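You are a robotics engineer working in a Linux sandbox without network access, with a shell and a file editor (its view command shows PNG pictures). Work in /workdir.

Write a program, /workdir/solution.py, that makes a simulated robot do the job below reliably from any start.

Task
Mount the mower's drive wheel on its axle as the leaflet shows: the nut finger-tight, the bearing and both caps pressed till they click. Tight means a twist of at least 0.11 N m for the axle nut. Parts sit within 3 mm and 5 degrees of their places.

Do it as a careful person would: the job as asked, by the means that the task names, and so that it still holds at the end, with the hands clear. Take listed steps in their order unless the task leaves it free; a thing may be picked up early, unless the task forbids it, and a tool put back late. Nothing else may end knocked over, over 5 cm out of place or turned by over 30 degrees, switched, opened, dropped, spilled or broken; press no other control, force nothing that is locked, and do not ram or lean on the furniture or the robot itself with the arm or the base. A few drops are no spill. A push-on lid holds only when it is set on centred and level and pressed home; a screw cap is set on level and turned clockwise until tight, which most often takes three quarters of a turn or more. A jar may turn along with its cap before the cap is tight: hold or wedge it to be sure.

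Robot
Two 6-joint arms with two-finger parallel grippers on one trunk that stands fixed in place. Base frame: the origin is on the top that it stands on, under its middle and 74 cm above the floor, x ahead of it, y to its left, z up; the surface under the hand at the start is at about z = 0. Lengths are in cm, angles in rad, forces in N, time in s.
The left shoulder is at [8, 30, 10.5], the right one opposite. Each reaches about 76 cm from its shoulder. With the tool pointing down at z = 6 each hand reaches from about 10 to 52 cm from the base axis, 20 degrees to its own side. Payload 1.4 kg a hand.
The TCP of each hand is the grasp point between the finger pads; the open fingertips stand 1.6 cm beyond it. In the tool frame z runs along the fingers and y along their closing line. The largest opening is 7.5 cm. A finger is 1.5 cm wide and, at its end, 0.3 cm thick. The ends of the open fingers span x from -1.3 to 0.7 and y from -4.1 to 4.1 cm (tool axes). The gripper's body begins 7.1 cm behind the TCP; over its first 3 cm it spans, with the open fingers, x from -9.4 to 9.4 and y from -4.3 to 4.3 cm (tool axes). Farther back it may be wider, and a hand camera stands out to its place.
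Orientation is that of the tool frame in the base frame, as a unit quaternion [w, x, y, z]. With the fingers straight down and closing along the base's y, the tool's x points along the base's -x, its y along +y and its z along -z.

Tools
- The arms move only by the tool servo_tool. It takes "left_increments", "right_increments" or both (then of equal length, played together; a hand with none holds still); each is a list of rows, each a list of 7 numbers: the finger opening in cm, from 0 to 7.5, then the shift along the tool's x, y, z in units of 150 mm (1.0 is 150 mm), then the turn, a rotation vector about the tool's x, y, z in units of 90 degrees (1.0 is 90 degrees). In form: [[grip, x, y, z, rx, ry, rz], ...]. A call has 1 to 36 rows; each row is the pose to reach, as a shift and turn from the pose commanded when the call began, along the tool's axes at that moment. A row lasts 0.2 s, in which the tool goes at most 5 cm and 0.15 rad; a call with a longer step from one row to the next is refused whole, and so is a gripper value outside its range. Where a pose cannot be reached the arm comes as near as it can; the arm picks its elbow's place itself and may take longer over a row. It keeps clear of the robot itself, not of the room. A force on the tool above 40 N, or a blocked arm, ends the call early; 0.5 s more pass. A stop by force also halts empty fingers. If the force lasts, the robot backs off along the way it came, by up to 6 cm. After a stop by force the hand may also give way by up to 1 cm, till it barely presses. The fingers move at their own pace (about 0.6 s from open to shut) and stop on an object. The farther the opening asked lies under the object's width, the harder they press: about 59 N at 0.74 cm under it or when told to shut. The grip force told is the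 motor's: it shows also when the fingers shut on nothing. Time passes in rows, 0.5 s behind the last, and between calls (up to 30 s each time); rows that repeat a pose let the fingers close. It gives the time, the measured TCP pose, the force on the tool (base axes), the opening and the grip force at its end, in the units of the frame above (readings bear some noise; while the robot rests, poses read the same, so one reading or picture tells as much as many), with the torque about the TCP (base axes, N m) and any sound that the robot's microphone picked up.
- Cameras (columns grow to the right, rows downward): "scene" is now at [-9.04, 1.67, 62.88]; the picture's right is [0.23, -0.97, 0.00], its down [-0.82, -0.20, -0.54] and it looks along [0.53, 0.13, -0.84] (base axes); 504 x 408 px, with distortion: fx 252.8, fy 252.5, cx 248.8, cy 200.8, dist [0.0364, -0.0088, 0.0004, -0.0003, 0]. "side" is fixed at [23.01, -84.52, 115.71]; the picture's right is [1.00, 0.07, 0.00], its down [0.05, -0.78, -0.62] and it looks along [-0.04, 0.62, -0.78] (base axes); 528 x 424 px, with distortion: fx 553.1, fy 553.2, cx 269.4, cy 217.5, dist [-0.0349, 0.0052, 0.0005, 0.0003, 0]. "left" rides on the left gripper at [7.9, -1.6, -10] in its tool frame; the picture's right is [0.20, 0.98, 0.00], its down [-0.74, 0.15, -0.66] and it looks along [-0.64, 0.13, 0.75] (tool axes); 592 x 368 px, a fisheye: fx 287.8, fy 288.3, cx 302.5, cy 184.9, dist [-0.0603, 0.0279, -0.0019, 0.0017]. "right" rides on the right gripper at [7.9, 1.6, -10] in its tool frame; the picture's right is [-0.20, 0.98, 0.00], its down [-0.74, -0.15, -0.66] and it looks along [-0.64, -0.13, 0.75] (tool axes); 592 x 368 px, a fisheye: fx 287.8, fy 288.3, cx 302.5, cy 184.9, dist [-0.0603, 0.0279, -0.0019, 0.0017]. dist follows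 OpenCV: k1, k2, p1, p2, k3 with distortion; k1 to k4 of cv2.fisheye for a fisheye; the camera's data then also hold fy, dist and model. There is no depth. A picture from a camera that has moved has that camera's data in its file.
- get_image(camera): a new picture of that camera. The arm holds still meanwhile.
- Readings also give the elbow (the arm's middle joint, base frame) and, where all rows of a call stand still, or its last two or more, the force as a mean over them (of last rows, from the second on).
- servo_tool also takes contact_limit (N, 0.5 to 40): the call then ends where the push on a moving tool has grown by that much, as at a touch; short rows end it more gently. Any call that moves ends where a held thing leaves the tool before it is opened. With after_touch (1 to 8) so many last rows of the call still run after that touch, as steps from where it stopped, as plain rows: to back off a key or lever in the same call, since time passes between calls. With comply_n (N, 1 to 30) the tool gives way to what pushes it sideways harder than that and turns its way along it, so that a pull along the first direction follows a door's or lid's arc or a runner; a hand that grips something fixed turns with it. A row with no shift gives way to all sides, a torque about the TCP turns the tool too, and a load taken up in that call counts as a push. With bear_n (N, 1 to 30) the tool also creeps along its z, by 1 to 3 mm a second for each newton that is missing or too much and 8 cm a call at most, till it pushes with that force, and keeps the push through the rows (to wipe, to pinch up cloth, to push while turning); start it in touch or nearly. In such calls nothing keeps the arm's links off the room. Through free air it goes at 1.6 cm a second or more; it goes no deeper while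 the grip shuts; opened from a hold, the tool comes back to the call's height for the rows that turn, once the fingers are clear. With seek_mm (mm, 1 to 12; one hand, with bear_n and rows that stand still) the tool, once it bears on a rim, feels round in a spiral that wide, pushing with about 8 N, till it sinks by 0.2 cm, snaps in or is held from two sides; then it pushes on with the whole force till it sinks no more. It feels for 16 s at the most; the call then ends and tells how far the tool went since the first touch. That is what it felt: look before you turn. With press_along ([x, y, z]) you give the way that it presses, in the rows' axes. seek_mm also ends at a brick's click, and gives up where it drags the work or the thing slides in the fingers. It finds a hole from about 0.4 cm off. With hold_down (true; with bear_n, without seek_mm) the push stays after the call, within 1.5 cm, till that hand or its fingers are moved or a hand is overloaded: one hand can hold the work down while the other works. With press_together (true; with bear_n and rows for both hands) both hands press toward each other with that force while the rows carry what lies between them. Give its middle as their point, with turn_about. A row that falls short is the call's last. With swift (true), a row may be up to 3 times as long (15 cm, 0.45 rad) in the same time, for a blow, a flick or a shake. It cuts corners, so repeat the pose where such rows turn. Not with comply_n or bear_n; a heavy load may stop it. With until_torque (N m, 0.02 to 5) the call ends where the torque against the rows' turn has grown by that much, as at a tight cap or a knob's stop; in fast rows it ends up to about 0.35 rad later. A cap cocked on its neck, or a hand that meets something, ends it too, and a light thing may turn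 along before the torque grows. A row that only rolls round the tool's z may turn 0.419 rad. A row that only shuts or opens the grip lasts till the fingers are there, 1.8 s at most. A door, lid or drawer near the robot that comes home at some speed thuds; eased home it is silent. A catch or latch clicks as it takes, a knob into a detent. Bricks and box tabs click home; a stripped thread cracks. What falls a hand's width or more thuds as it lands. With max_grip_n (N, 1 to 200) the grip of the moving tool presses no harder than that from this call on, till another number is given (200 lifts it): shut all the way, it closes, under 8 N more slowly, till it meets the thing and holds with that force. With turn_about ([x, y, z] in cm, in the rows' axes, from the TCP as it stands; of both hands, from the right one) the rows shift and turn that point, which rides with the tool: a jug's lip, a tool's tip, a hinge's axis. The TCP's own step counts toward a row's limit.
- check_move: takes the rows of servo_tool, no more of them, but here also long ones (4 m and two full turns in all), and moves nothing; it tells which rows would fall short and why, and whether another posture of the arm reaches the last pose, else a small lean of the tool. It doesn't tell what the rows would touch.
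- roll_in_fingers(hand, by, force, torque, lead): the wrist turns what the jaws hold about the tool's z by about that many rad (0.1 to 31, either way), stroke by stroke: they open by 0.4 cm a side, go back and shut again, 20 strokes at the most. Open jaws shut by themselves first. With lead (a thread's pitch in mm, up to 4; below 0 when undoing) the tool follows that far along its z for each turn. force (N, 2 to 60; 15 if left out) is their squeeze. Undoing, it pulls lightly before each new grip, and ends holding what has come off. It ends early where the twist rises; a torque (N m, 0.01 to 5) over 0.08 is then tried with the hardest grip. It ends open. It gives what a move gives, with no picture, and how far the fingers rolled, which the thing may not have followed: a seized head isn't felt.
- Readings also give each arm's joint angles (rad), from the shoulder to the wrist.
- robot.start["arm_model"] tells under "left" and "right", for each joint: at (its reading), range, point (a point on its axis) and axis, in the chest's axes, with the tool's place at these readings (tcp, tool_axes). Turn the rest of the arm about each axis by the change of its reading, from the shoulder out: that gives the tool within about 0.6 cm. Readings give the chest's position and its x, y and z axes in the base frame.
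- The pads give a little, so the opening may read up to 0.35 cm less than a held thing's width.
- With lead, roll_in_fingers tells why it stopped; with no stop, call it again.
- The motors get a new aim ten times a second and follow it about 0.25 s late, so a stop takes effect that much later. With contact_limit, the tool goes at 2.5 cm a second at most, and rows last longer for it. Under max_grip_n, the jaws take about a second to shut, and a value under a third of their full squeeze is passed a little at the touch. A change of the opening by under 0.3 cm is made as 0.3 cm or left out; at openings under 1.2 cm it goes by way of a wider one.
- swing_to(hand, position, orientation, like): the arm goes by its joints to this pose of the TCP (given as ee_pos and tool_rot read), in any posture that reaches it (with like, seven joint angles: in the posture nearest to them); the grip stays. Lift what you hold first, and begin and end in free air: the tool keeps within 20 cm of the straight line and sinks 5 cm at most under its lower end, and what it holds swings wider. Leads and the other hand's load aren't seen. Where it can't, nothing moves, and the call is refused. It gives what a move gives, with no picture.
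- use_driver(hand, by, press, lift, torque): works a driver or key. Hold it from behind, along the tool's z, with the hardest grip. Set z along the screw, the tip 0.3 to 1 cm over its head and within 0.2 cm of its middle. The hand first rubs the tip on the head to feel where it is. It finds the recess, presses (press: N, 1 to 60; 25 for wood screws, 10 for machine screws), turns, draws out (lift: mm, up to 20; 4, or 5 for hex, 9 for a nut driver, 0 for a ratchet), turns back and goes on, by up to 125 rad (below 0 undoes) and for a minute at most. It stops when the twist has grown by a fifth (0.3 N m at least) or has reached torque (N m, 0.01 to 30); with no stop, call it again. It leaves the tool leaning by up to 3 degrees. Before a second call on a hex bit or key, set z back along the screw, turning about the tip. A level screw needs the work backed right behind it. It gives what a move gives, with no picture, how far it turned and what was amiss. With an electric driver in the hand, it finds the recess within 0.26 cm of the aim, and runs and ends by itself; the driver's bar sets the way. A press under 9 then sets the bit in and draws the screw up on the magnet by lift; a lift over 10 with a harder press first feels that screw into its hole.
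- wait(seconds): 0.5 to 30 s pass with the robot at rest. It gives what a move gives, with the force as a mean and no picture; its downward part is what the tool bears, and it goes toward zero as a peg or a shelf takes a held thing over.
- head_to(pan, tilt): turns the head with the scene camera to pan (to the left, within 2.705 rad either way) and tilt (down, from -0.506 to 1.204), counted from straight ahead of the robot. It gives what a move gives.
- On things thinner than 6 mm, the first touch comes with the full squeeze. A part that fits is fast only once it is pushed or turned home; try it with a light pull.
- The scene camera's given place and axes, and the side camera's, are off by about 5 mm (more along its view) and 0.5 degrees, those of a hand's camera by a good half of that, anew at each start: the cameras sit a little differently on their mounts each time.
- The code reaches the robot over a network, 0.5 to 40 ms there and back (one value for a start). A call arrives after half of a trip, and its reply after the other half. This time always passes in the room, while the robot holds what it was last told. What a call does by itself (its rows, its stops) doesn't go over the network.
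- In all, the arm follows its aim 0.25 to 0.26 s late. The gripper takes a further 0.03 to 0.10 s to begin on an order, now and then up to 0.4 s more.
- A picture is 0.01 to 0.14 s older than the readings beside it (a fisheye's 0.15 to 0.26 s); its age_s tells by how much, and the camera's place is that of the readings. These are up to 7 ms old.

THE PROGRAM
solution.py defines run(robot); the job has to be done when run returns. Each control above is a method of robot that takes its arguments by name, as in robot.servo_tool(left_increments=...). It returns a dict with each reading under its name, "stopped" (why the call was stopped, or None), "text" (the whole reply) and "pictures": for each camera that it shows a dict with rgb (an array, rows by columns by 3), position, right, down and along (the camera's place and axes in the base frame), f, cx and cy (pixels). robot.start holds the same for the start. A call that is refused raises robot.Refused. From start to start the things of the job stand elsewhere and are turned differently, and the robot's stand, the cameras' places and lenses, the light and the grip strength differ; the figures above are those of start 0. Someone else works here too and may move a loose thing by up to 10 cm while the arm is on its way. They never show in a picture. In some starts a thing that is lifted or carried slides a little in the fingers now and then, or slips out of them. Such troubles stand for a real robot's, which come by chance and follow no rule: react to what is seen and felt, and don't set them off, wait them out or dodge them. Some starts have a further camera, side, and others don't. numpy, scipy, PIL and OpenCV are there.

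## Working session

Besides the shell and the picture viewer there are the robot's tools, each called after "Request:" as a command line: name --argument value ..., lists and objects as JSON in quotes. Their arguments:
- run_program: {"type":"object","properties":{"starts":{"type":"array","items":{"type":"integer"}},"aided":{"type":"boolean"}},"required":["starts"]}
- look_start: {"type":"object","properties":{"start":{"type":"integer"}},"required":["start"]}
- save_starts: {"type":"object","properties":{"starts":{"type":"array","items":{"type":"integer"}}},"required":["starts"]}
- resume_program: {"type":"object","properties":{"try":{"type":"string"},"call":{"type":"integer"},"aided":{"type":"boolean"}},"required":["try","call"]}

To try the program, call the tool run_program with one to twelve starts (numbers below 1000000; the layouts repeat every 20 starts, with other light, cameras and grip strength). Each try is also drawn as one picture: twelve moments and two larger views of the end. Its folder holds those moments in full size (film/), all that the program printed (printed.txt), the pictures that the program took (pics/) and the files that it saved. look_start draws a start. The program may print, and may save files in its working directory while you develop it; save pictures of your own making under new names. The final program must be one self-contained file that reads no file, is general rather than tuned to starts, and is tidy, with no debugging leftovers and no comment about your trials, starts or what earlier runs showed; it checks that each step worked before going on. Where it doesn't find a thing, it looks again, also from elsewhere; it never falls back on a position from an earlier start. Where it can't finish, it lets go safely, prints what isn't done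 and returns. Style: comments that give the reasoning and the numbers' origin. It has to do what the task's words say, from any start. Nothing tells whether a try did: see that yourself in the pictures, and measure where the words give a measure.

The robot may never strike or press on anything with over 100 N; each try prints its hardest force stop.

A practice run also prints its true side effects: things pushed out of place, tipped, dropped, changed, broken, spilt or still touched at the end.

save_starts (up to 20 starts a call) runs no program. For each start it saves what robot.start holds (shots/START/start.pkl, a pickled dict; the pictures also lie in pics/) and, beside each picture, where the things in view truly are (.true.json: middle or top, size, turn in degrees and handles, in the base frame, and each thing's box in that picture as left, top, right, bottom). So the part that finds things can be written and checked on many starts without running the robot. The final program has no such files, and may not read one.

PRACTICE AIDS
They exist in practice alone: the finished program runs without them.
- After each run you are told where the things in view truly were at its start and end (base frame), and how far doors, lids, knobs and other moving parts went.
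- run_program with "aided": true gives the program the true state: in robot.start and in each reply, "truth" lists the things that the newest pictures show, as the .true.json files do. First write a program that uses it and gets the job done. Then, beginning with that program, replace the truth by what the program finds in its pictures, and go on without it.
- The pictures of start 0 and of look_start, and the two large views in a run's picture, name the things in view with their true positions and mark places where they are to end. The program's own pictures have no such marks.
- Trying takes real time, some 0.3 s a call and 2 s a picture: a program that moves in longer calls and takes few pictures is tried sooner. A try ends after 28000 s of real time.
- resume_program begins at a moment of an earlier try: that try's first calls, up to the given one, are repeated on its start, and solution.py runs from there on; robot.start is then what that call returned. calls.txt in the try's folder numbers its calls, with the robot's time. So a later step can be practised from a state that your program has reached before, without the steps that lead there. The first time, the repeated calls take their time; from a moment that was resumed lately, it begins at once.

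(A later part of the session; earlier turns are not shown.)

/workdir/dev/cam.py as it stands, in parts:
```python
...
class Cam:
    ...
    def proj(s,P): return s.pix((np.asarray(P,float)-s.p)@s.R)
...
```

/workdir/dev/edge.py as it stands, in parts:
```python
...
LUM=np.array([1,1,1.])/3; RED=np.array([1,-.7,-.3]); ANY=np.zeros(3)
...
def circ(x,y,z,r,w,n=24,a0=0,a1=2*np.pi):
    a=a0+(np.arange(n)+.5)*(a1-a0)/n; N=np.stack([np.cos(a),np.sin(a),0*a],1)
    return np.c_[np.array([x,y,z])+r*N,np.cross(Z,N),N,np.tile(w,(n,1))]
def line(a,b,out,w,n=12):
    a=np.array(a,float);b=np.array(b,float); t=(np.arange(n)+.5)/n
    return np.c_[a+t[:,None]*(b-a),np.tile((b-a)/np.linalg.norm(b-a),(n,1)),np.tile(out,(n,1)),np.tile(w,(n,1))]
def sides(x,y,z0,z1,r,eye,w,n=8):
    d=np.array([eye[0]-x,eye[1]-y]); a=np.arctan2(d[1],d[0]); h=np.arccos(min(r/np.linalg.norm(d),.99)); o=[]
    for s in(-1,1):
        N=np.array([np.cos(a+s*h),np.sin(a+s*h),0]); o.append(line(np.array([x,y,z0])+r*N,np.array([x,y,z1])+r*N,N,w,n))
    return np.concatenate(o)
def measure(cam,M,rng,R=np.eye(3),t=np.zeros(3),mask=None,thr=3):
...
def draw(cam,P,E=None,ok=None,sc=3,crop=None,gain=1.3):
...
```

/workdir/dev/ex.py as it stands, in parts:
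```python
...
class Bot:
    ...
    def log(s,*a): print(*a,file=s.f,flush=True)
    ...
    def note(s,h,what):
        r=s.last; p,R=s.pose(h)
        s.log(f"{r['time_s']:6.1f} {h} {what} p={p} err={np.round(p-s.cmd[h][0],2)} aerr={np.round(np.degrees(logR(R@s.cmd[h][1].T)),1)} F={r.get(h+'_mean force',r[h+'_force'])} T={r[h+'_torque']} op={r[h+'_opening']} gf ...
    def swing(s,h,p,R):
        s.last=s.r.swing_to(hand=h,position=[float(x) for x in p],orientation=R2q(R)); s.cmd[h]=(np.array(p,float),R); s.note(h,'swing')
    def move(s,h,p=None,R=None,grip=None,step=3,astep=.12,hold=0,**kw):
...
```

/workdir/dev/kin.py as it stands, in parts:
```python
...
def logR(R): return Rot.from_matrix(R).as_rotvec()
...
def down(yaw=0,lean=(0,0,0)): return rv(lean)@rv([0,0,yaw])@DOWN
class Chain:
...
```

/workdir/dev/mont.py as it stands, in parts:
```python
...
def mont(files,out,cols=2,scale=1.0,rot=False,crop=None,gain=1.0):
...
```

View /tmp/a.png

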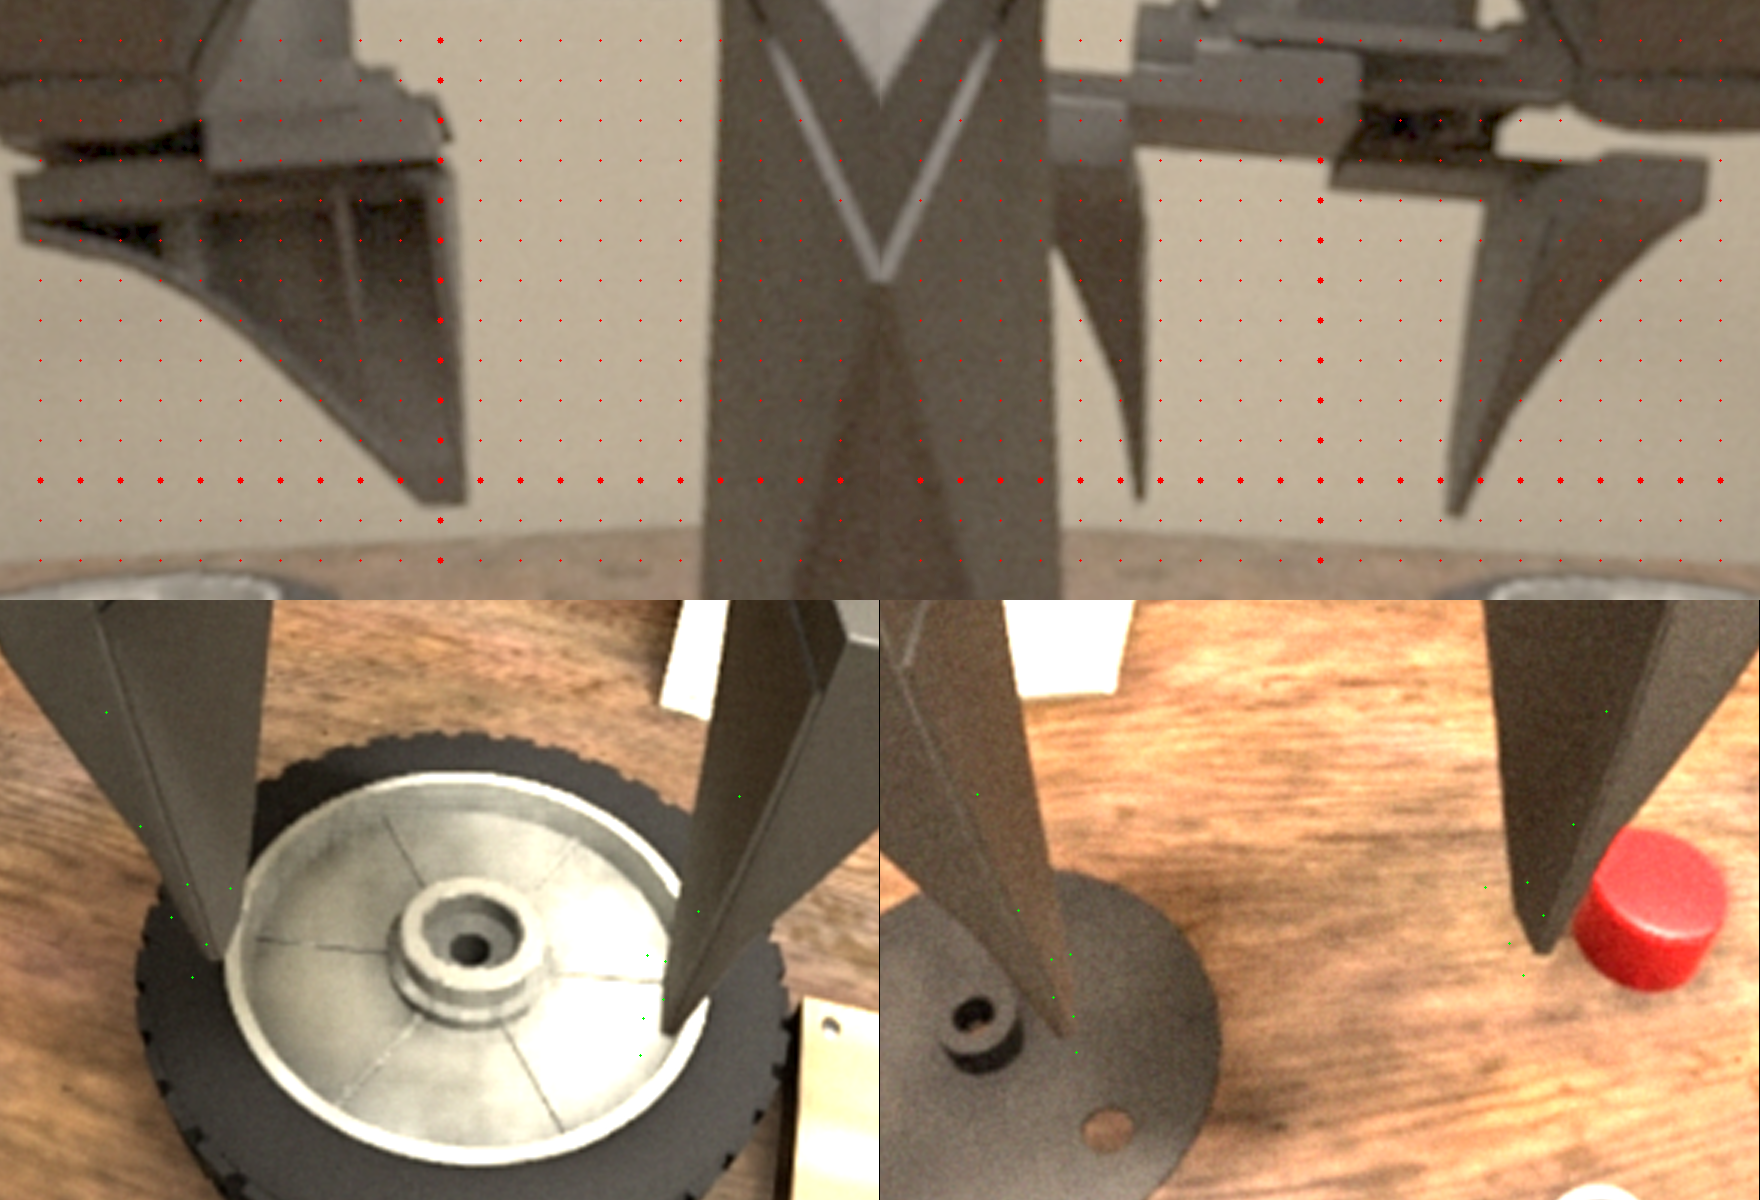

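```bash
cd /workdir; cat > /tmp/t.py <<'EOF'
import sys; sys.path.insert(0,'/workdir/dev')
from edge import *
import pickle
from mont import mont
ims=[]
for s in range(20):
    d=pickle.load(open(f'/workdir/shots/{s}/start.pkl','rb'))
    for h in('left','right'):
        c=Cam(d['pictures'][h]); p=np.array(d[h+'_ee_pos']); R=q2R(d[h+'_tool_rot'])
        if s<5: print(s,h,np.round(R.T@(c.p-p),2), np.round(R.T@c.R,3).T.tolist(),c.f,c.c,c.k)
        P=np.array([[.7,y,1.6] for y in(-3.75,3.75)])
        if s<10: ims.append(draw(c,P@R.T+p,sc=2,crop=[185,105,425,235],gain=1.8))
mont(ims,'/tmp/a.png',4)
EOF
python3 /tmp/t.py
```

```text
0 left [  7.81  -1.62 -10.14] [[0.202, 0.979, 0.0], [-0.739, 0.153, -0.656], [-0.643, 0.133, 0.754]] [287.8 288.3] [302.5 184.9] [-0.0603  0.0279 -0.0019  0.0017]
0 right [  7.88   1.62 -10.16] [[-0.203, 0.979, 0.001], [-0.738, -0.152, -0.658], [-0.644, -0.134, 0.753]] [287.8 288.3] [302.5 184.9] [-0.0603  0.0279 -0.0019  0.0017]
1 left [  7.92  -1.63 -10.08] [[0.202, 0.979, -0.002], [-0.739, 0.151, -0.657], [-0.643, 0.134, 0.754]] [287.8 288.3] [302.5 184.9] [-0.0603  0.0279 -0.0019  0.0017]
1 right [  7.84   1.62 -10.12] [[-0.203, 0.979, -0.002], [-0.74, -0.154, -0.655], [-0.642, -0.131, 0.755]] [287.8 288.3] [302.5 184.9] [-0.0603  0.0279 -0.0019  0.0017]
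2 left [  7.88  -1.68 -10.1 ] [[0.205, 0.979, 0.0], [-0.738, 0.154, -0.657], [-0.643, 0.134, 0.754]] [287.8 288.3] [302.5 184.9] [-0.0603  0.0279 -0.0019  0.0017]
2 right [  7.86   1.67 -10.14] [[-0.202, 0.979, 0.001], [-0.738, -0.152, -0.657], [-0.643, -0.134, 0.754]] [287.8 288.3] [302.5 184.9] [-0.0603  0.0279 -0.0019  0.0017]
3 left [  7.82  -1.63 -10.07] [[0.203, 0.979, 0.001], [-0.739, 0.154, -0.656], [-0.642, 0.132, 0.755]] [287.8 288.3] [302.5 184.9] [-0.0603  0.0279 -0.0019  0.0017]
3 right [  7.89   1.6  -10.11] [[-0.203, 0.979, -0.0], [-0.74, -0.154, -0.655], [-0.642, -0.133, 0.755]] [287.8 288.3] [302.5 184.9] [-0.0603  0.0279 -0.0019  0.0017]
4 left [  7.95  -1.68 -10.14] [[0.203, 0.979, 0.001], [-0.739, 0.154, -0.656], [-0.643, 0.133, 0.754]] [287.8 288.3] [302.5 184.9] [-0.0603  0.0279 -0.0019  0.0017]
4 right [  7.87   1.69 -10.15] [[-0.203, 0.979, 0.001], [-0.737, -0.152, -0.658], [-0.644, -0.134, 0.753]] [287.8 288.3] [302.5 184.9] [-0.0603  0.0279 -0.0019  0.0017]
```

View /tmp/a.png

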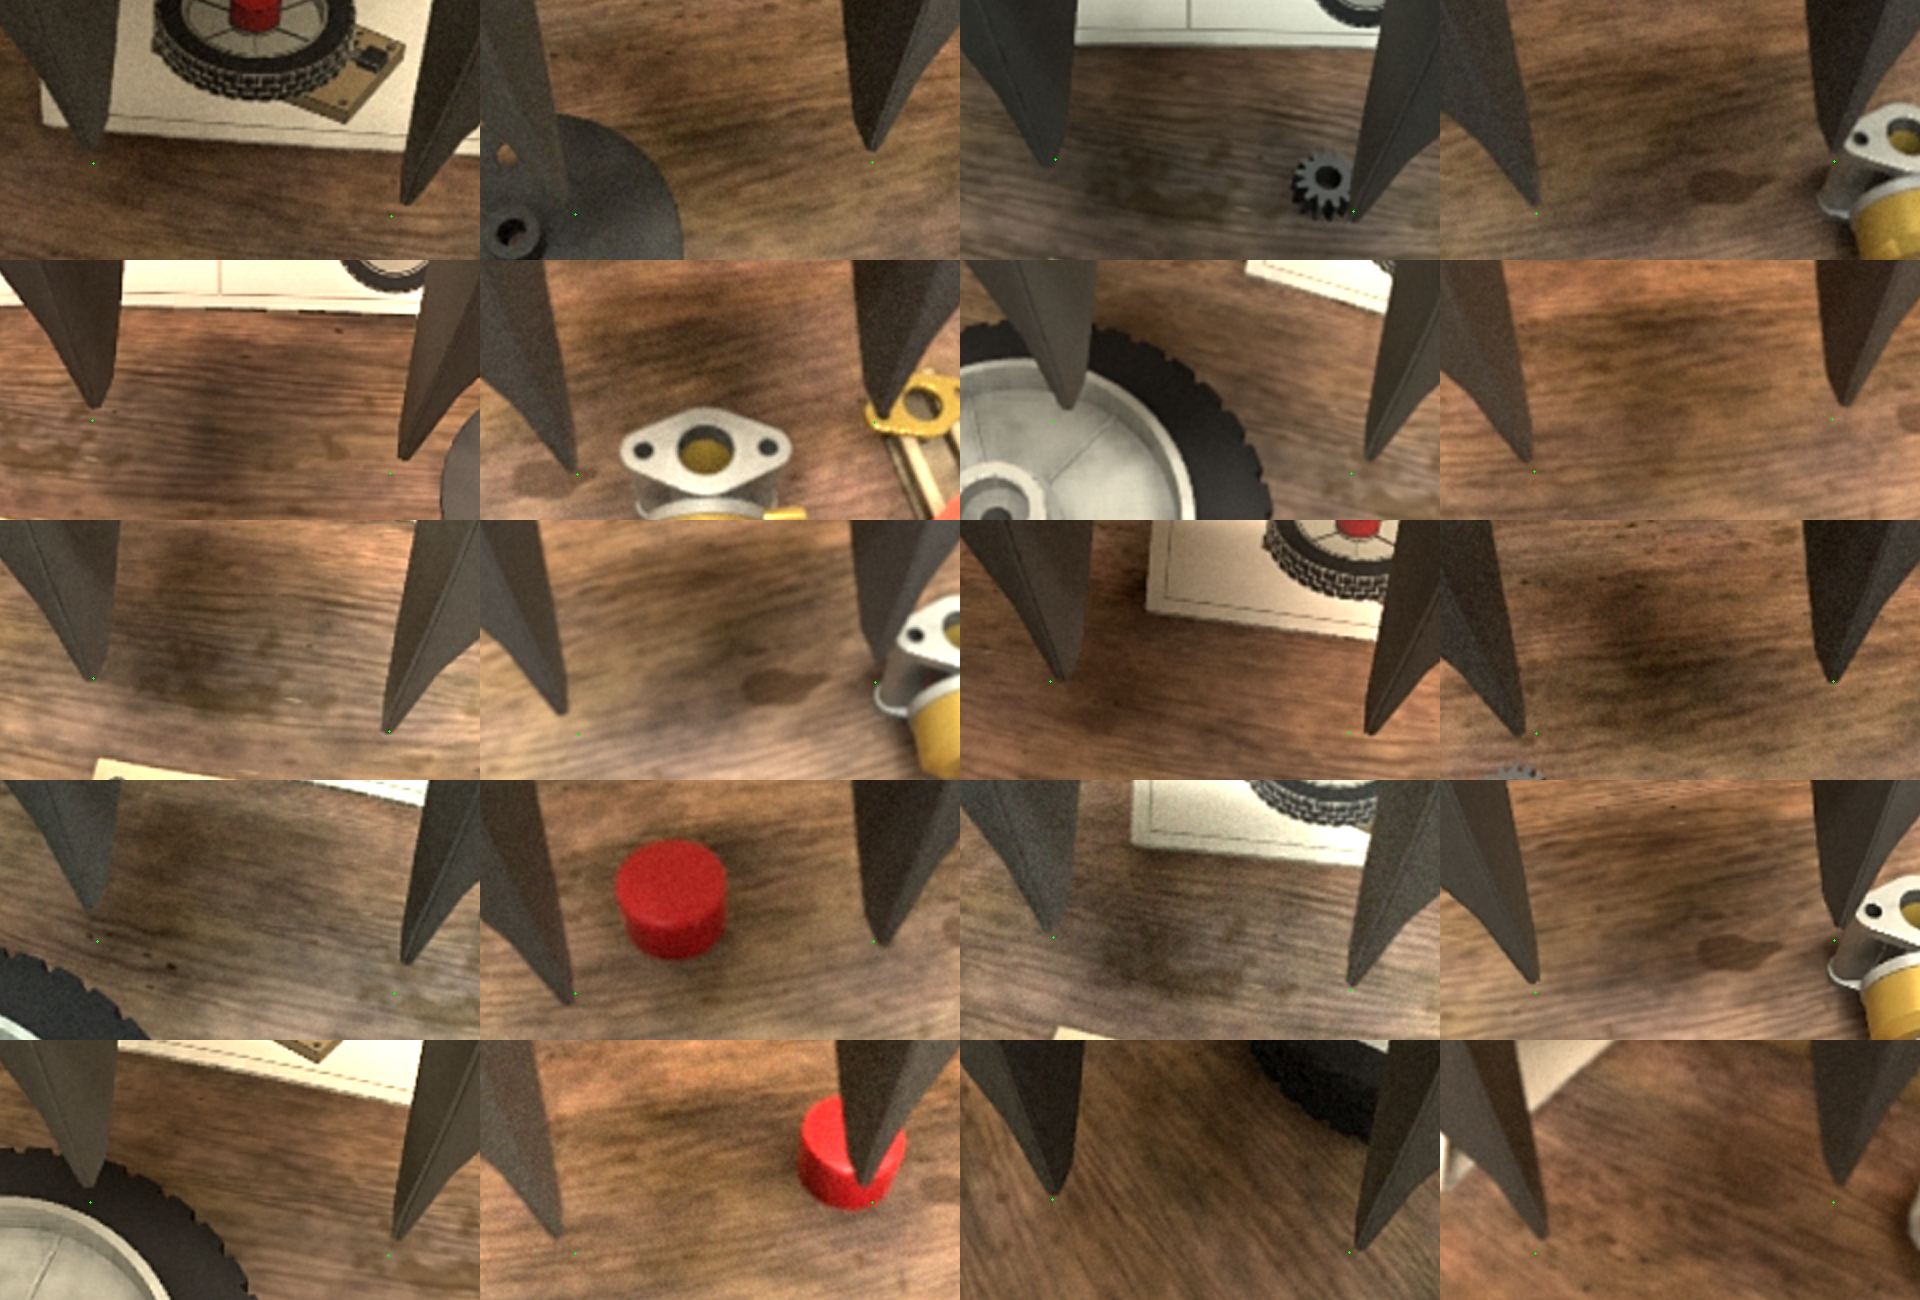

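```bash
cd /workdir; cat >> dev/edge.py <<'EOF'

def coarse(cam,M,R,t,shifts,blur=1.5,cap=6):
    img=cv2.GaussianBlur(cam.rgb.astype(np.float32),(0,0),blur)
    gx=cv2.Sobel(img,cv2.CV_32F,1,0)/8; gy=cv2.Sobel(img,cv2.CV_32F,0,1)/8
    P=M[:,:3]@R.T+t; uv=cam.proj(P); T=cam.proj(P+.01*M[:,3:6]@R.T)-uv; T/=np.linalg.norm(T,axis=1)[:,None]+1e-12
    N=np.c_[T[:,1],-T[:,0]]; O=cam.proj(P+.01*M[:,6:9]@R.T)-uv; N*=np.sign((N*O).sum(1))[:,None]
    U=cam.proj(P[None]+shifts[:,None]).astype(np.float32)
    G=-(cv2.remap(gx,U[...,0],U[...,1],cv2.INTER_LINEAR)*N[None,:,:1]+cv2.remap(gy,U[...,0],U[...,1],cv2.INTER_LINEAR)*N[None,:,1:])
    w=M[:,9:12]; G=np.where(np.abs(w).sum(1)>0,(G*w).sum(2),np.linalg.norm(G,axis=2)/3)
    return np.tanh(G/cap).mean(1)
def grid(r,s):
    a=np.arange(-r,r+1e-6,s); return np.stack(np.meshgrid(a,a,[0]),-1).reshape(-1,3)
def refine(cam,model,R,t,rngs=(6,4,3,2,1.5),sp=1.0,sr=.05,mask=None):
    x=np.zeros(6)
    for rng in rngs:
        Rx=rv(x[3:])@R; M=model(Rx.T@(cam.p-t-x[:3])); E,N,ok,_=measure(cam,M,rng,Rx,t+x[:3],mask)
        P=M[ok,:3]@R.T
        for _ in range(4):
            def f(x): return ((cam.proj(P@rv(x[3:]).T+t+x[:3])-E[ok])*N[ok]).sum(1)
            r=f(x); J=np.stack([(f(x+1e-4*e)-r)/1e-4 for e in np.eye(6)],1)
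            w=1/(1+(r/(rng/4))**2)**2/.5**2; L=np.diag(1/np.r_[np.ones(3)*sp,np.ones(3)*sr]**2)
            x=x-np.linalg.solve(J.T@(w[:,None]*J)+L,J.T@(w*r)+L@x)
    return rv(x[3:])@R,t+x[:3],(np.abs(r)<.7).sum(),len(M)
EOF
cat > dev/geo_board2.py <<'EOF'
import sys; sys.path.insert(0,'/workdir/dev')
from edge import *
import pickle
from mont import mont
S=pickle.load(open('/workdir/runs/004_start3/shots.pkl','rb'))[5:11]+[s for s in pickle.load(open('/workdir/runs/005_start3/shots.pkl','rb')) if s['tag'] in('bleft','bright')]
cams=[Cam(s['pic']) for s in S]
g={'H': 2.0, 'L': 11.0, 'W': 6.09, 'sx': 5.011, 'sy': 9.93, 'sz': 2.08, 'sr': 0.389, 'dr': 0.32, 'd1x': 5.138, 'd1y': -6.392, 'd2x': 3.682, 'd2y': -6.679, 'd4x': -0.381, 'd4y': -6.107, 'd5x': -1.698, 'd5y': -5.441, 'd6x': -2.884, 'd6y': -4.552, 'ax': -2.141, 'ay': 1.743, 'bx': 2.789, 'by': 1.76, 'rz': 2.478, 'r1': 1.985, 'r2': 2.357, 'ar': 0.587, 'az': 7.341, 'tr': 0.398, 'tz': 8.651, 'br': 0.58, 'bz': 4.566,'bt':.5,'ts':.48,'z0':0.}
def model(g,eye):
    g=type('G',(),g); o=[]
    for s in(-1,1):
        o+=[line((s*g.W,-g.L,g.H),(s*g.W,g.L,g.H),(s,0,0),LUM,30),line((-g.W,s*g.L,g.H),(g.W,s*g.L,g.H),(0,s,0),LUM,16)]
        for t in(-1,1): o.append(circ(s*g.sx,t*g.sy,g.sz,g.sr,-np.array([1,0,-.6]),12))
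    for n in '12456': o.append(circ(getattr(g,f'd{n}x'),getattr(g,f'd{n}y'),g.H,g.dr,-LUM,12))
    o+=[circ(g.ax,g.ay,g.rz,g.r1,RED,20,np.pi/2,1.5*np.pi),circ(g.bx,g.by,g.rz,g.r2,RED,20,-np.pi/2,np.pi/2)]
    o+=[sides(g.ax,g.ay,g.rz+.5,g.az-.3,g.ar,eye,ANY),circ(g.ax,g.ay,g.tz,g.tr,ANY,16),sides(g.ax,g.ay,g.tz-.9,g.tz-.3,g.ts,eye,ANY,3),sides(g.bx,g.by,g.rz+.3,g.bz-.3,g.br,eye,ANY,5),circ(g.bx,g.by,g.bz,g.bt,ANY,16)]
    return np.concatenate(o)
poses=[]
for c in cams:
    best=(-1,)
    for yaw in(-9,-5,-1):
        R=rv([0,0,np.radians(yaw)]); t=np.array([33.9,14.7,0]); sh=grid(3,.15)
        sc=coarse(c,model(g,R.T@(c.p-t)),R,t,sh,2); best=max(best,(sc.max(),yaw,tuple(t+sh[sc.argmax()])))
    R,t,n,m=refine(c,lambda e:model(g,e),rv([0,0,np.radians(best[1])]),np.array(best[2]),(8,6,4,3,2,1.5))
    poses.append((R,t)); print(round(best[0],2),np.round(t,2),np.round(np.degrees(logR(R)),1),n,m)
free=[k for k in g if k not in('H','L','az','z0')]
for rng in(2,1.5,1.5):
    A=np.eye(len(free))*1.; bb=np.zeros(len(free)); rs=[]
    for c,(R,t) in zip(cams,poses):
        eye=R.T@(c.p-t); M=model(g,eye); E,N,ok,_=measure(c,M,rng,R,t)
        def f(P): return ((c.proj(P)-E)*N).sum(1)[ok]
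        r=f(M[:,:3]@R.T+t); w=1/(1+(r/.4)**2)**2; rs.append(r)
        Jp=np.stack([(f(M[:,:3]@(rv(1e-4*e[3:])@R).T+t+1e-4*e[:3])-r)/1e-4 for e in np.eye(6)],1)
        Jg=np.stack([(f(model({**g,k:g[k]+1e-4},eye)[:,:3]@R.T+t)-r)/1e-4 for k in free],1)
        Hp=np.linalg.inv(Jp.T@(w[:,None]*Jp)); B=Jg.T@(w[:,None]*Jp)
        A+=Jg.T@(w[:,None]*Jg)-B@Hp@B.T; bb+=Jg.T@(w*r)-B@Hp@Jp.T@(w*r)
    d=-np.linalg.solve(A,bb); g.update({k:g[k]+v for k,v in zip(free,d)})
    poses=[refine(c,lambda e:model(g,e),R,t,(2,1.5))[:2] for c,(R,t) in zip(cams,poses)]
    print(np.median(np.abs(np.concatenate(rs))))
print({k:round(float(v),3) for k,v in g.items()})
pickle.dump([(s['cam'],s['last'],c.p,c.R,R,t) for s,c,(R,t) in zip(S,cams,poses)],open('/tmp/poses3.pkl','wb'))
EOF
time python3 dev/geo_board2.py
```

```text
0.66 [34.01 14.67 -0.15] [ 1.3  0.7 -4.4] 233 304
0.63 [33.97 14.36 -0.07] [ 1.6  0.5 -4.6] 241 304
0.54 [33.78 14.43 -0.05] [ 1.9  0.  -4.6] 228 304
0.55 [33.97 14.95 -0.36] [ 1.4  0.2 -4.3] 212 304
0.52 [34.32 14.59 -0.12] [ 2.6  0.2 -3.6] 237 304
0.43 [34.31 14.06 -0.12] [ 3.  -0.2 -3.5] 216 304
0.67 [34.02 14.47 -0.29] [ 1.4  0.1 -4.1] 255 304
0.34 [34.2  14.92 -0.18] [ 2.4  0.4 -4.1] 119 304
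0.63 [33.55 14.6  -0.32] [ 0.9  0.8 -4.5] 240 304
0.5 [34.15 14.69 -0.27] [ 1.6  0.2 -4.4] 184 304
0.45 [34.45 14.71  0.09] [ 2.7  0.2 -3.7] 204 304
0.5 [34.53 14.78  0.  ] [ 1.5  0.3 -4.1] 176 304
0.42 [34.26 14.11 -0.05] [ 1.7 -1.  -4.2] 186 304
0.57 [34.51 14.05  0.19] [ 1.5  0.3 -4.7] 218 304
0.45 [34.25 14.23 -0.09] [ 1.4 -0.7 -4. ] 192 304
0.45 [ 3.450e+01  1.454e+01 -1.000e-02] [ 2.3 -0.3 -3.9] 169 304
0.38 [34.88 14.39  0.36] [ 2.2  0.2 -4. ] 156 304
0.29 [33.6  15.43 -0.46] [ 2.8  0.9 -3.5] 104 304
0.32 [34.62 13.84  0.17] [ 2.2 -1.3 -3.7] 119 304
0.39 [34.25 15.31 -0.15] [ 2.7  0.4 -3.6] 155 304
0.49 [33.97 14.11 -0.1 ] [ 1.5 -0.7 -4.4] 213 304
0.61 [33.83 14.76 -0.19] [ 1.8  1.2 -4.3] 242 304
0.5 [34.57 14.25  0.27] [ 2.3  0.2 -4.2] 219 304
0.56 [34.02 14.86 -0.43] [ 1.8  0.  -4. ] 209 304
0.48 [33.84 14.84 -0.39] [ 2.1  0.5 -4.3] 187 304
0.39 [33.47 14.92 -0.52] [ 1.8  0.8 -4.3] 153 304
0.44 [3.469e+01 1.424e+01 2.000e-02] [ 1.6 -0.7 -4. ] 153 304
0.42 [34.64 14.59  0.17] [ 2.6 -0.  -3.7] 200 304
0.21 [33.21 13.75  0.72] [ 1.2  2.6 -2.5] 157 304
0.47 [33.38 14.26  0.95] [ 1.8  1.9 -3. ] 244 304
0.41 [33.1  14.54  0.88] [ 2.   1.8 -2.5] 221 304
0.49 [33.34 14.31  1.02] [ 1.9  2.1 -2.9] 237 304
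0.37 [33.17 13.98  0.66] [ 1.8  2.  -2.6] 207 304
0.48 [33.24 14.3   1.07] [ 1.8  2.3 -2.9] 241 304
0.38 [32.89 14.6   1.06] [ 2.1  2.3 -2.2] 204 304
0.28 [32.81 13.76  0.44] [ 1.9  2.5 -2.3] 139 304
0.46 [33.3  14.34  0.95] [ 2.   1.9 -2.9] 233 304
0.22 [32.95 13.84  0.63] [ 1.4  2.4 -2.4] 144 304
0.34 [33.6  14.53  1.02] [ 2.   1.3 -2.8] 149 304
0.43 [33.14 14.69  1.03] [ 2.   1.9 -2.4] 182 304
0.29 [33.03 13.61  0.45] [ 1.5  2.3 -2.5] 132 304
0.4 [33.33 14.51  0.95] [ 2.2  1.7 -2.7] 197 304
0.28 [33.27 14.67  1.1 ] [ 2.1  2.1 -2.6] 102 304
0.41 [33.48 14.46  1.11] [ 2.   2.  -2.9] 187 304
0.24 [33.05 14.69  1.13] [ 2.1  2.3 -2.3] 124 304
0.26 [33.03 13.73  0.59] [ 1.4  2.6 -2.5] 145 304
0.43 [33.37 14.4   0.86] [ 2.2  1.7 -2.9] 201 304
0.36 [33.24 14.71  1.16] [ 1.8  1.7 -2.4] 174 304
0.35 [33.14 14.55  1.07] [ 2.2  2.  -2.4] 184 304
0.45 [33.13 14.48  0.94] [ 1.8  2.  -2.6] 224 304
0.14137600160107555
0.13159009193508858
0.12959225095315519
{'H': 2.0, 'L': 11.0, 'W': 6.083, 'sx': 5.015, 'sy': 9.938, 'sz': 2.066, 'sr': 0.388, 'dr': 0.318, 'd1x': 5.13, 'd1y': -6.388, 'd2x': 3.678, 'd2y': -6.672, 'd4x': -0.387, 'd4y': -6.102, 'd5x': -1.704, 'd5y': -5.433, 'd6x': -2.887, 'd6y': -4.542, 'ax': -2.148, 'ay': 1.757, 'bx': 2.777, 'by': 1.767, 'rz': 2.465, 'r1': 1.976, 'r2': 2.362, 'ar': 0.589, 'az': 7.341, 'tr': 0.393, 'tz': 8.637, 'br': 0.569, 'bz': 4.547, 'bt': 0.565, 'ts': 0.493, 'z0': 0.0}
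real	0m20.242s
user	0m19.241s
sys	0m2.075s
```

```bash
cd /workdir; cat > /tmp/t.py <<'EOF'
import sys; sys.path.insert(0,'/workdir/dev')
from edge import *
import pickle
np.set_printoptions(suppress=True,precision=2,linewidth=200)
D=pickle.load(open('/tmp/poses3.pkl','rb'))
st=pickle.load(open('/workdir/shots/3/start.pkl','rb'))
for h in('left','right'):
  ch=Chain(st,h); d=[x for x in D if x[0]==h]
  pre=[]
  for _,L,cp,cR,R,t in d:
    q=np.array(L[h+'_joint angles'])[[0,1,3,4,5,6]]; p,RR,P,A=ch.fk(q,True)
    # gravity torque per joint, crude masses
    ms=[((P[1]+P[2])/2,1.2,2),((P[2]+P[3])/2,1.0,3),(P[3],.4,4),(P[4],.4,5),(P[5]+RR[:,2]*3,.7,6)]
    tau=np.array([sum(np.cross(c-P[j],[0,0,-9.8*m])@A[j] for c,m,k in ms if j<k)/100 for j in range(6)])
    pre.append((P,A,tau,cp,cR,R,t,p-np.array(L[h+'_ee_pos'])))
  print('fk-reading',np.mean([x[-1] for x in pre],0),np.std([x[-1] for x in pre],0))
  for mode in('offs','offs+sag','offs+base','offs+sag+base'):
    def f(x,raw=False):
        o=[]
        for P,A,tau,cp,cR,R,t,_ in pre:
            dq=x[:6]+(x[16:22]*tau if 'sag' in mode else 0); w=dq@A; v=(np.cross(A,cp-P)*dq[:,None]).sum(0)
            if 'base' in mode: w=w+x[22:25]; v=v+np.cross(x[22:25],cp-P[0])
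            p2=cp+v+cR@x[6:9]; R2=rv(w)@cR@rv(x[9:12])
            Rb=rv([0,0,x[14]]); tb=np.array([x[12],x[13],x[25]]); s=x[15]
            # measured camera in the board frame
            pm=R.T@(cp-t); pm=(pm-[0,0,2])*s+[0,0,2]; Rm=R.T@cR
            a=logR(Rb@Rm@R2.T); e=Rb@pm+tb-p2
            e=e+np.cross(a,tb+[0,0,5]-p2)
            o.append(np.r_[e,np.degrees(a)])
        o=np.array(o)
        if raw: return o
        return np.r_[(o/[.05,.05,.05,.15,.15,.15]).ravel(),x[:6]/.05,x[6:9]/.3,x[9:12]/.005,x[16:22]/.02,x[22:25]/.03,x[25]/.3]
    x0=np.zeros(26); x0[12:16]=34,14.5,-.08,1
    r=least_squares(f,x0,loss='soft_l1'); x=r.x
    print(h,mode,'rms',f(x,True).std(0),'\n   off',np.degrees(x[:6]),'cam',x[6:9],np.degrees(x[9:12]),'board',x[12:14],np.degrees(x[14]),x[25],'scale %.4f'%x[15],'sag',np.degrees(x[16:22]),'base',np.degrees(x[22:25]))
EOF
python3 /tmp/t.py
```

```text
fk-reading [-0.01 -0.01 -0.  ] [0.02 0.03 0.02]
left offs rms [0.04 0.06 0.07 0.11 0.13 0.16] 
   off [-2.25 -0.2   0.52 -1.41 -1.4   3.88] cam [ 0.24  0.13 -0.81] [-0.16  0.19  0.15] board [34.69 14.69] 1.7826087529046122 -0.006007625110149777 scale 1.0198 sag [0. 0. 0. 0. 0. 0.] base [0. 0. 0.]
left offs+sag rms [0.04 0.06 0.06 0.1  0.13 0.15] 
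   off [-0.68 -1.03 -1.52 -1.11 -1.44  3.76] cam [ 0.23 -0.09 -0.57] [-0.24  0.21  0.13] board [34.13 13.96] 0.12619860334296595 -0.05387530515111895 scale 1.0149 sag [ 0.    0.08  0.38  0.29  1.26 -0.  ] base [0. 0. 0.]
left offs+base rms [0.04 0.05 0.03 0.1  0.11 0.14] 
   off [-3.77  0.17  0.47 -1.45 -2.2   3.96] cam [ 0.25  0.15 -0.78] [-0.22  0.24  0.17] board [35.25 15.61] 4.22292124039505 -0.08890377862706741 scale 1.0234 sag [-0.  0. -0. -0.  0.  0.] base [ 0.59 -0.67  0.94]
left offs+sag+base rms [0.03 0.05 0.02 0.08 0.1  0.14] 
   off [-1.97 -0.13  0.26 -1.22 -2.12  3.89] cam [ 0.25 -0.08 -0.55] [-0.38  0.24  0.11] board [34.48 14.71] 2.085835259394295 -0.0992122485573073 scale 1.0171 sag [0.   0.07 0.06 0.45 1.87 0.  ] base [ 0.23 -1.07  0.62]
fk-reading [-0.   -0.   -0.01] [0.02 0.02 0.04]
right offs rms [0.11 0.07 0.09 0.11 0.16 0.17] 
   off [ 2.5   0.33  0.55 -0.55  2.27 -2.78] cam [ 0.07 -0.03  0.13] [0.03 0.19 0.12] board [32.32 14.8 ] 2.1821019066860625 0.04625281558843503 scale 1.0070 sag [0. 0. 0. 0. 0. 0.] base [0. 0. 0.]
right offs+sag rms [0.11 0.07 0.09 0.1  0.16 0.16] 
   off [ 1.46  1.04  1.77 -0.37  2.24 -2.88] cam [ 0.07 -0.12  0.2 ] [-0.01  0.23  0.13] board [33.09 14.31] 1.267469321927032 0.01749563180658643 scale 1.0055 sag [-0.   -0.06 -0.28 -0.02  0.74 -0.  ] base [0. 0. 0.]
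right offs+base rms [0.11 0.06 0.03 0.09 0.16 0.18] 
   off [ 6.61  0.51  0.24 -0.47  1.4  -2.4 ] cam [0.04 0.02 0.16] [0.02 0.06 0.05] board [28.02 17.55] 7.209088786660795 0.028421603149877097 scale 1.0139 sag [ 0. -0.  0.  0. -0. -0.] base [-0.44 -0.89  1.13]
right offs+sag+base rms [0.11 0.06 0.03 0.08 0.15 0.18] 
   off [ 4.6   1.09  0.88 -0.45  1.4  -2.47] cam [ 0.04 -0.09  0.25] [-0.05  0.09  0.05] board [29.62 16.5 ] 5.172617261925549 0.028545618625734903 scale 1.0093 sag [-0.   -0.03 -0.13  0.2   0.9  -0.  ] base [-0.17 -1.03  1.02]
```

```bash
cd /workdir; cat > solution.py <<'EOF'
import sys
sys.path.insert(0,'/workdir/dev')
from ex import *
def run(robot):
    b=Bot(robot); D=np.radians; h='left'; rec=[]
    def mv(tag,p=None,R=None,**kw):
        kw.setdefault('hold',2)
        b.move(h,p,R,**kw); rec.append((tag,b.cmd[h],{k:v for k,v in b.last.items() if k!='pictures'})); pickle.dump(rec,open('rec.pkl','wb'))
    R=down(D(-60)); p=np.array([20,8,8.])
    b.swing(h,p+[0,0,5],R); mv('s',p,grip=0)
    for ax in range(3):
        e=np.eye(3)[ax]
        for d in (.1,.2,.3,.5,.8,.7,.6,.5,.3,0,-.3,-.6,-.5,-.4,-.2,0): mv(f'ax{ax}',p+e*d)
    for k in range(4): b.last=robot.wait(seconds=2); b.note(h,'wait')
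    mv('touch',[20,8,0],contact_limit=3,step=.5,hold=0)
    mv('still'); mv('still')
    b.swing(h,[20,8,5],R)
    for z in(3,2,1.5,1,.5,0,-.5,-1,-1.5,-1,0,1,2,4): mv('press',[20,8,z])
    mv('p',[20,8,2.2])
    mv('bear',bear_n=10,hold=10); mv('still')
    mv('bear',bear_n=25,hold=15); mv('still')
    b.log(b.last['text'])
    mv('up',b.cmd[h][0]+[0,0,4])
EOF
```

```text
(no output)
```

Request:
run_program --starts '[3]' --aided true

```text
start 3: the program ran to its end; ended at 98 s after 78 calls; force stops 0; side effects: none; picture: runs/006_start3/film.png
truly, at the start (base frame, cm): dust shield middle [35.9, -6.4, 0.8], turned 139.0 degrees; pinion gear middle [20.0, -0.7, 0.7], turned 26.0 degrees; drive wheel middle [37.2, 36.6, 2.2], turned 100.0 degrees; pinion cap middle [25.2, 10.6, 0.5], turned 125.0 degrees; wheel bearing middle [27.0, -22.4, 0.6], turned -172.0 degrees; axle nut middle [26.3, -36.9, 0.6], turned 123.0 degrees; hub cap middle [37.4, -27.9, 1.5], turned 105.0 degrees; carburetor middle [40.7, -49.5, 2.6], turned -102.0 degrees; insulator block middle [30.7, -49.3, 0.7], turned -82.0 degrees; hank of rope middle [69.0, -33.0, 4.4], turned -84.0 degrees; wheel leaflet middle [64.4, 10.0, 13.3], turned -95.0 degrees; carburetor gasket middle [37.0, -60.0, 1.5], turned -90.0 degrees; spacer plate middle [43.5, -60.0, 1.6], turned -90.0 degrees; gasket stand middle [37.0, -60.0, 0.7], turned -90.0 degrees; port gasket middle [30.5, -60.0, 1.5], turned -90.0 degrees; paint can middle [66.0, 64.0, 7.9], turned -70.0 degrees
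truly, at the end (base frame, cm): dust shield middle [35.9, -6.4, 0.8], turned 139.0 degrees; pinion gear middle [20.0, -0.7, 0.7], turned 26.0 degrees; drive wheel middle [37.2, 36.6, 2.2], turned 100.0 degrees; pinion cap middle [25.2, 10.6, 0.5], turned 125.0 degrees; wheel bearing middle [27.0, -22.4, 0.6], turned -172.0 degrees; axle nut middle [26.3, -36.9, 0.6], turned 123.0 degrees; hub cap middle [37.4, -27.9, 1.5], turned 105.0 degrees; carburetor middle [40.7, -49.5, 2.6], turned -102.0 degrees; insulator block middle [30.7, -49.3, 0.7], turned -82.0 degrees; hank of rope middle [69.0, -33.0, 4.4], turned -84.0 degrees; carburetor gasket middle [37.0, -60.0, 1.5], turned -90.0 degrees; spacer plate middle [43.5, -60.0, 1.6], turned -90.0 degrees; gasket stand middle [37.0, -60.0, 0.7], turned -90.0 degrees; port gasket middle [30.5, -60.0, 1.5], turned -90.0 degrees; wheel leaflet middle [64.4, 10.0, 13.3], turned -95.0 degrees
```

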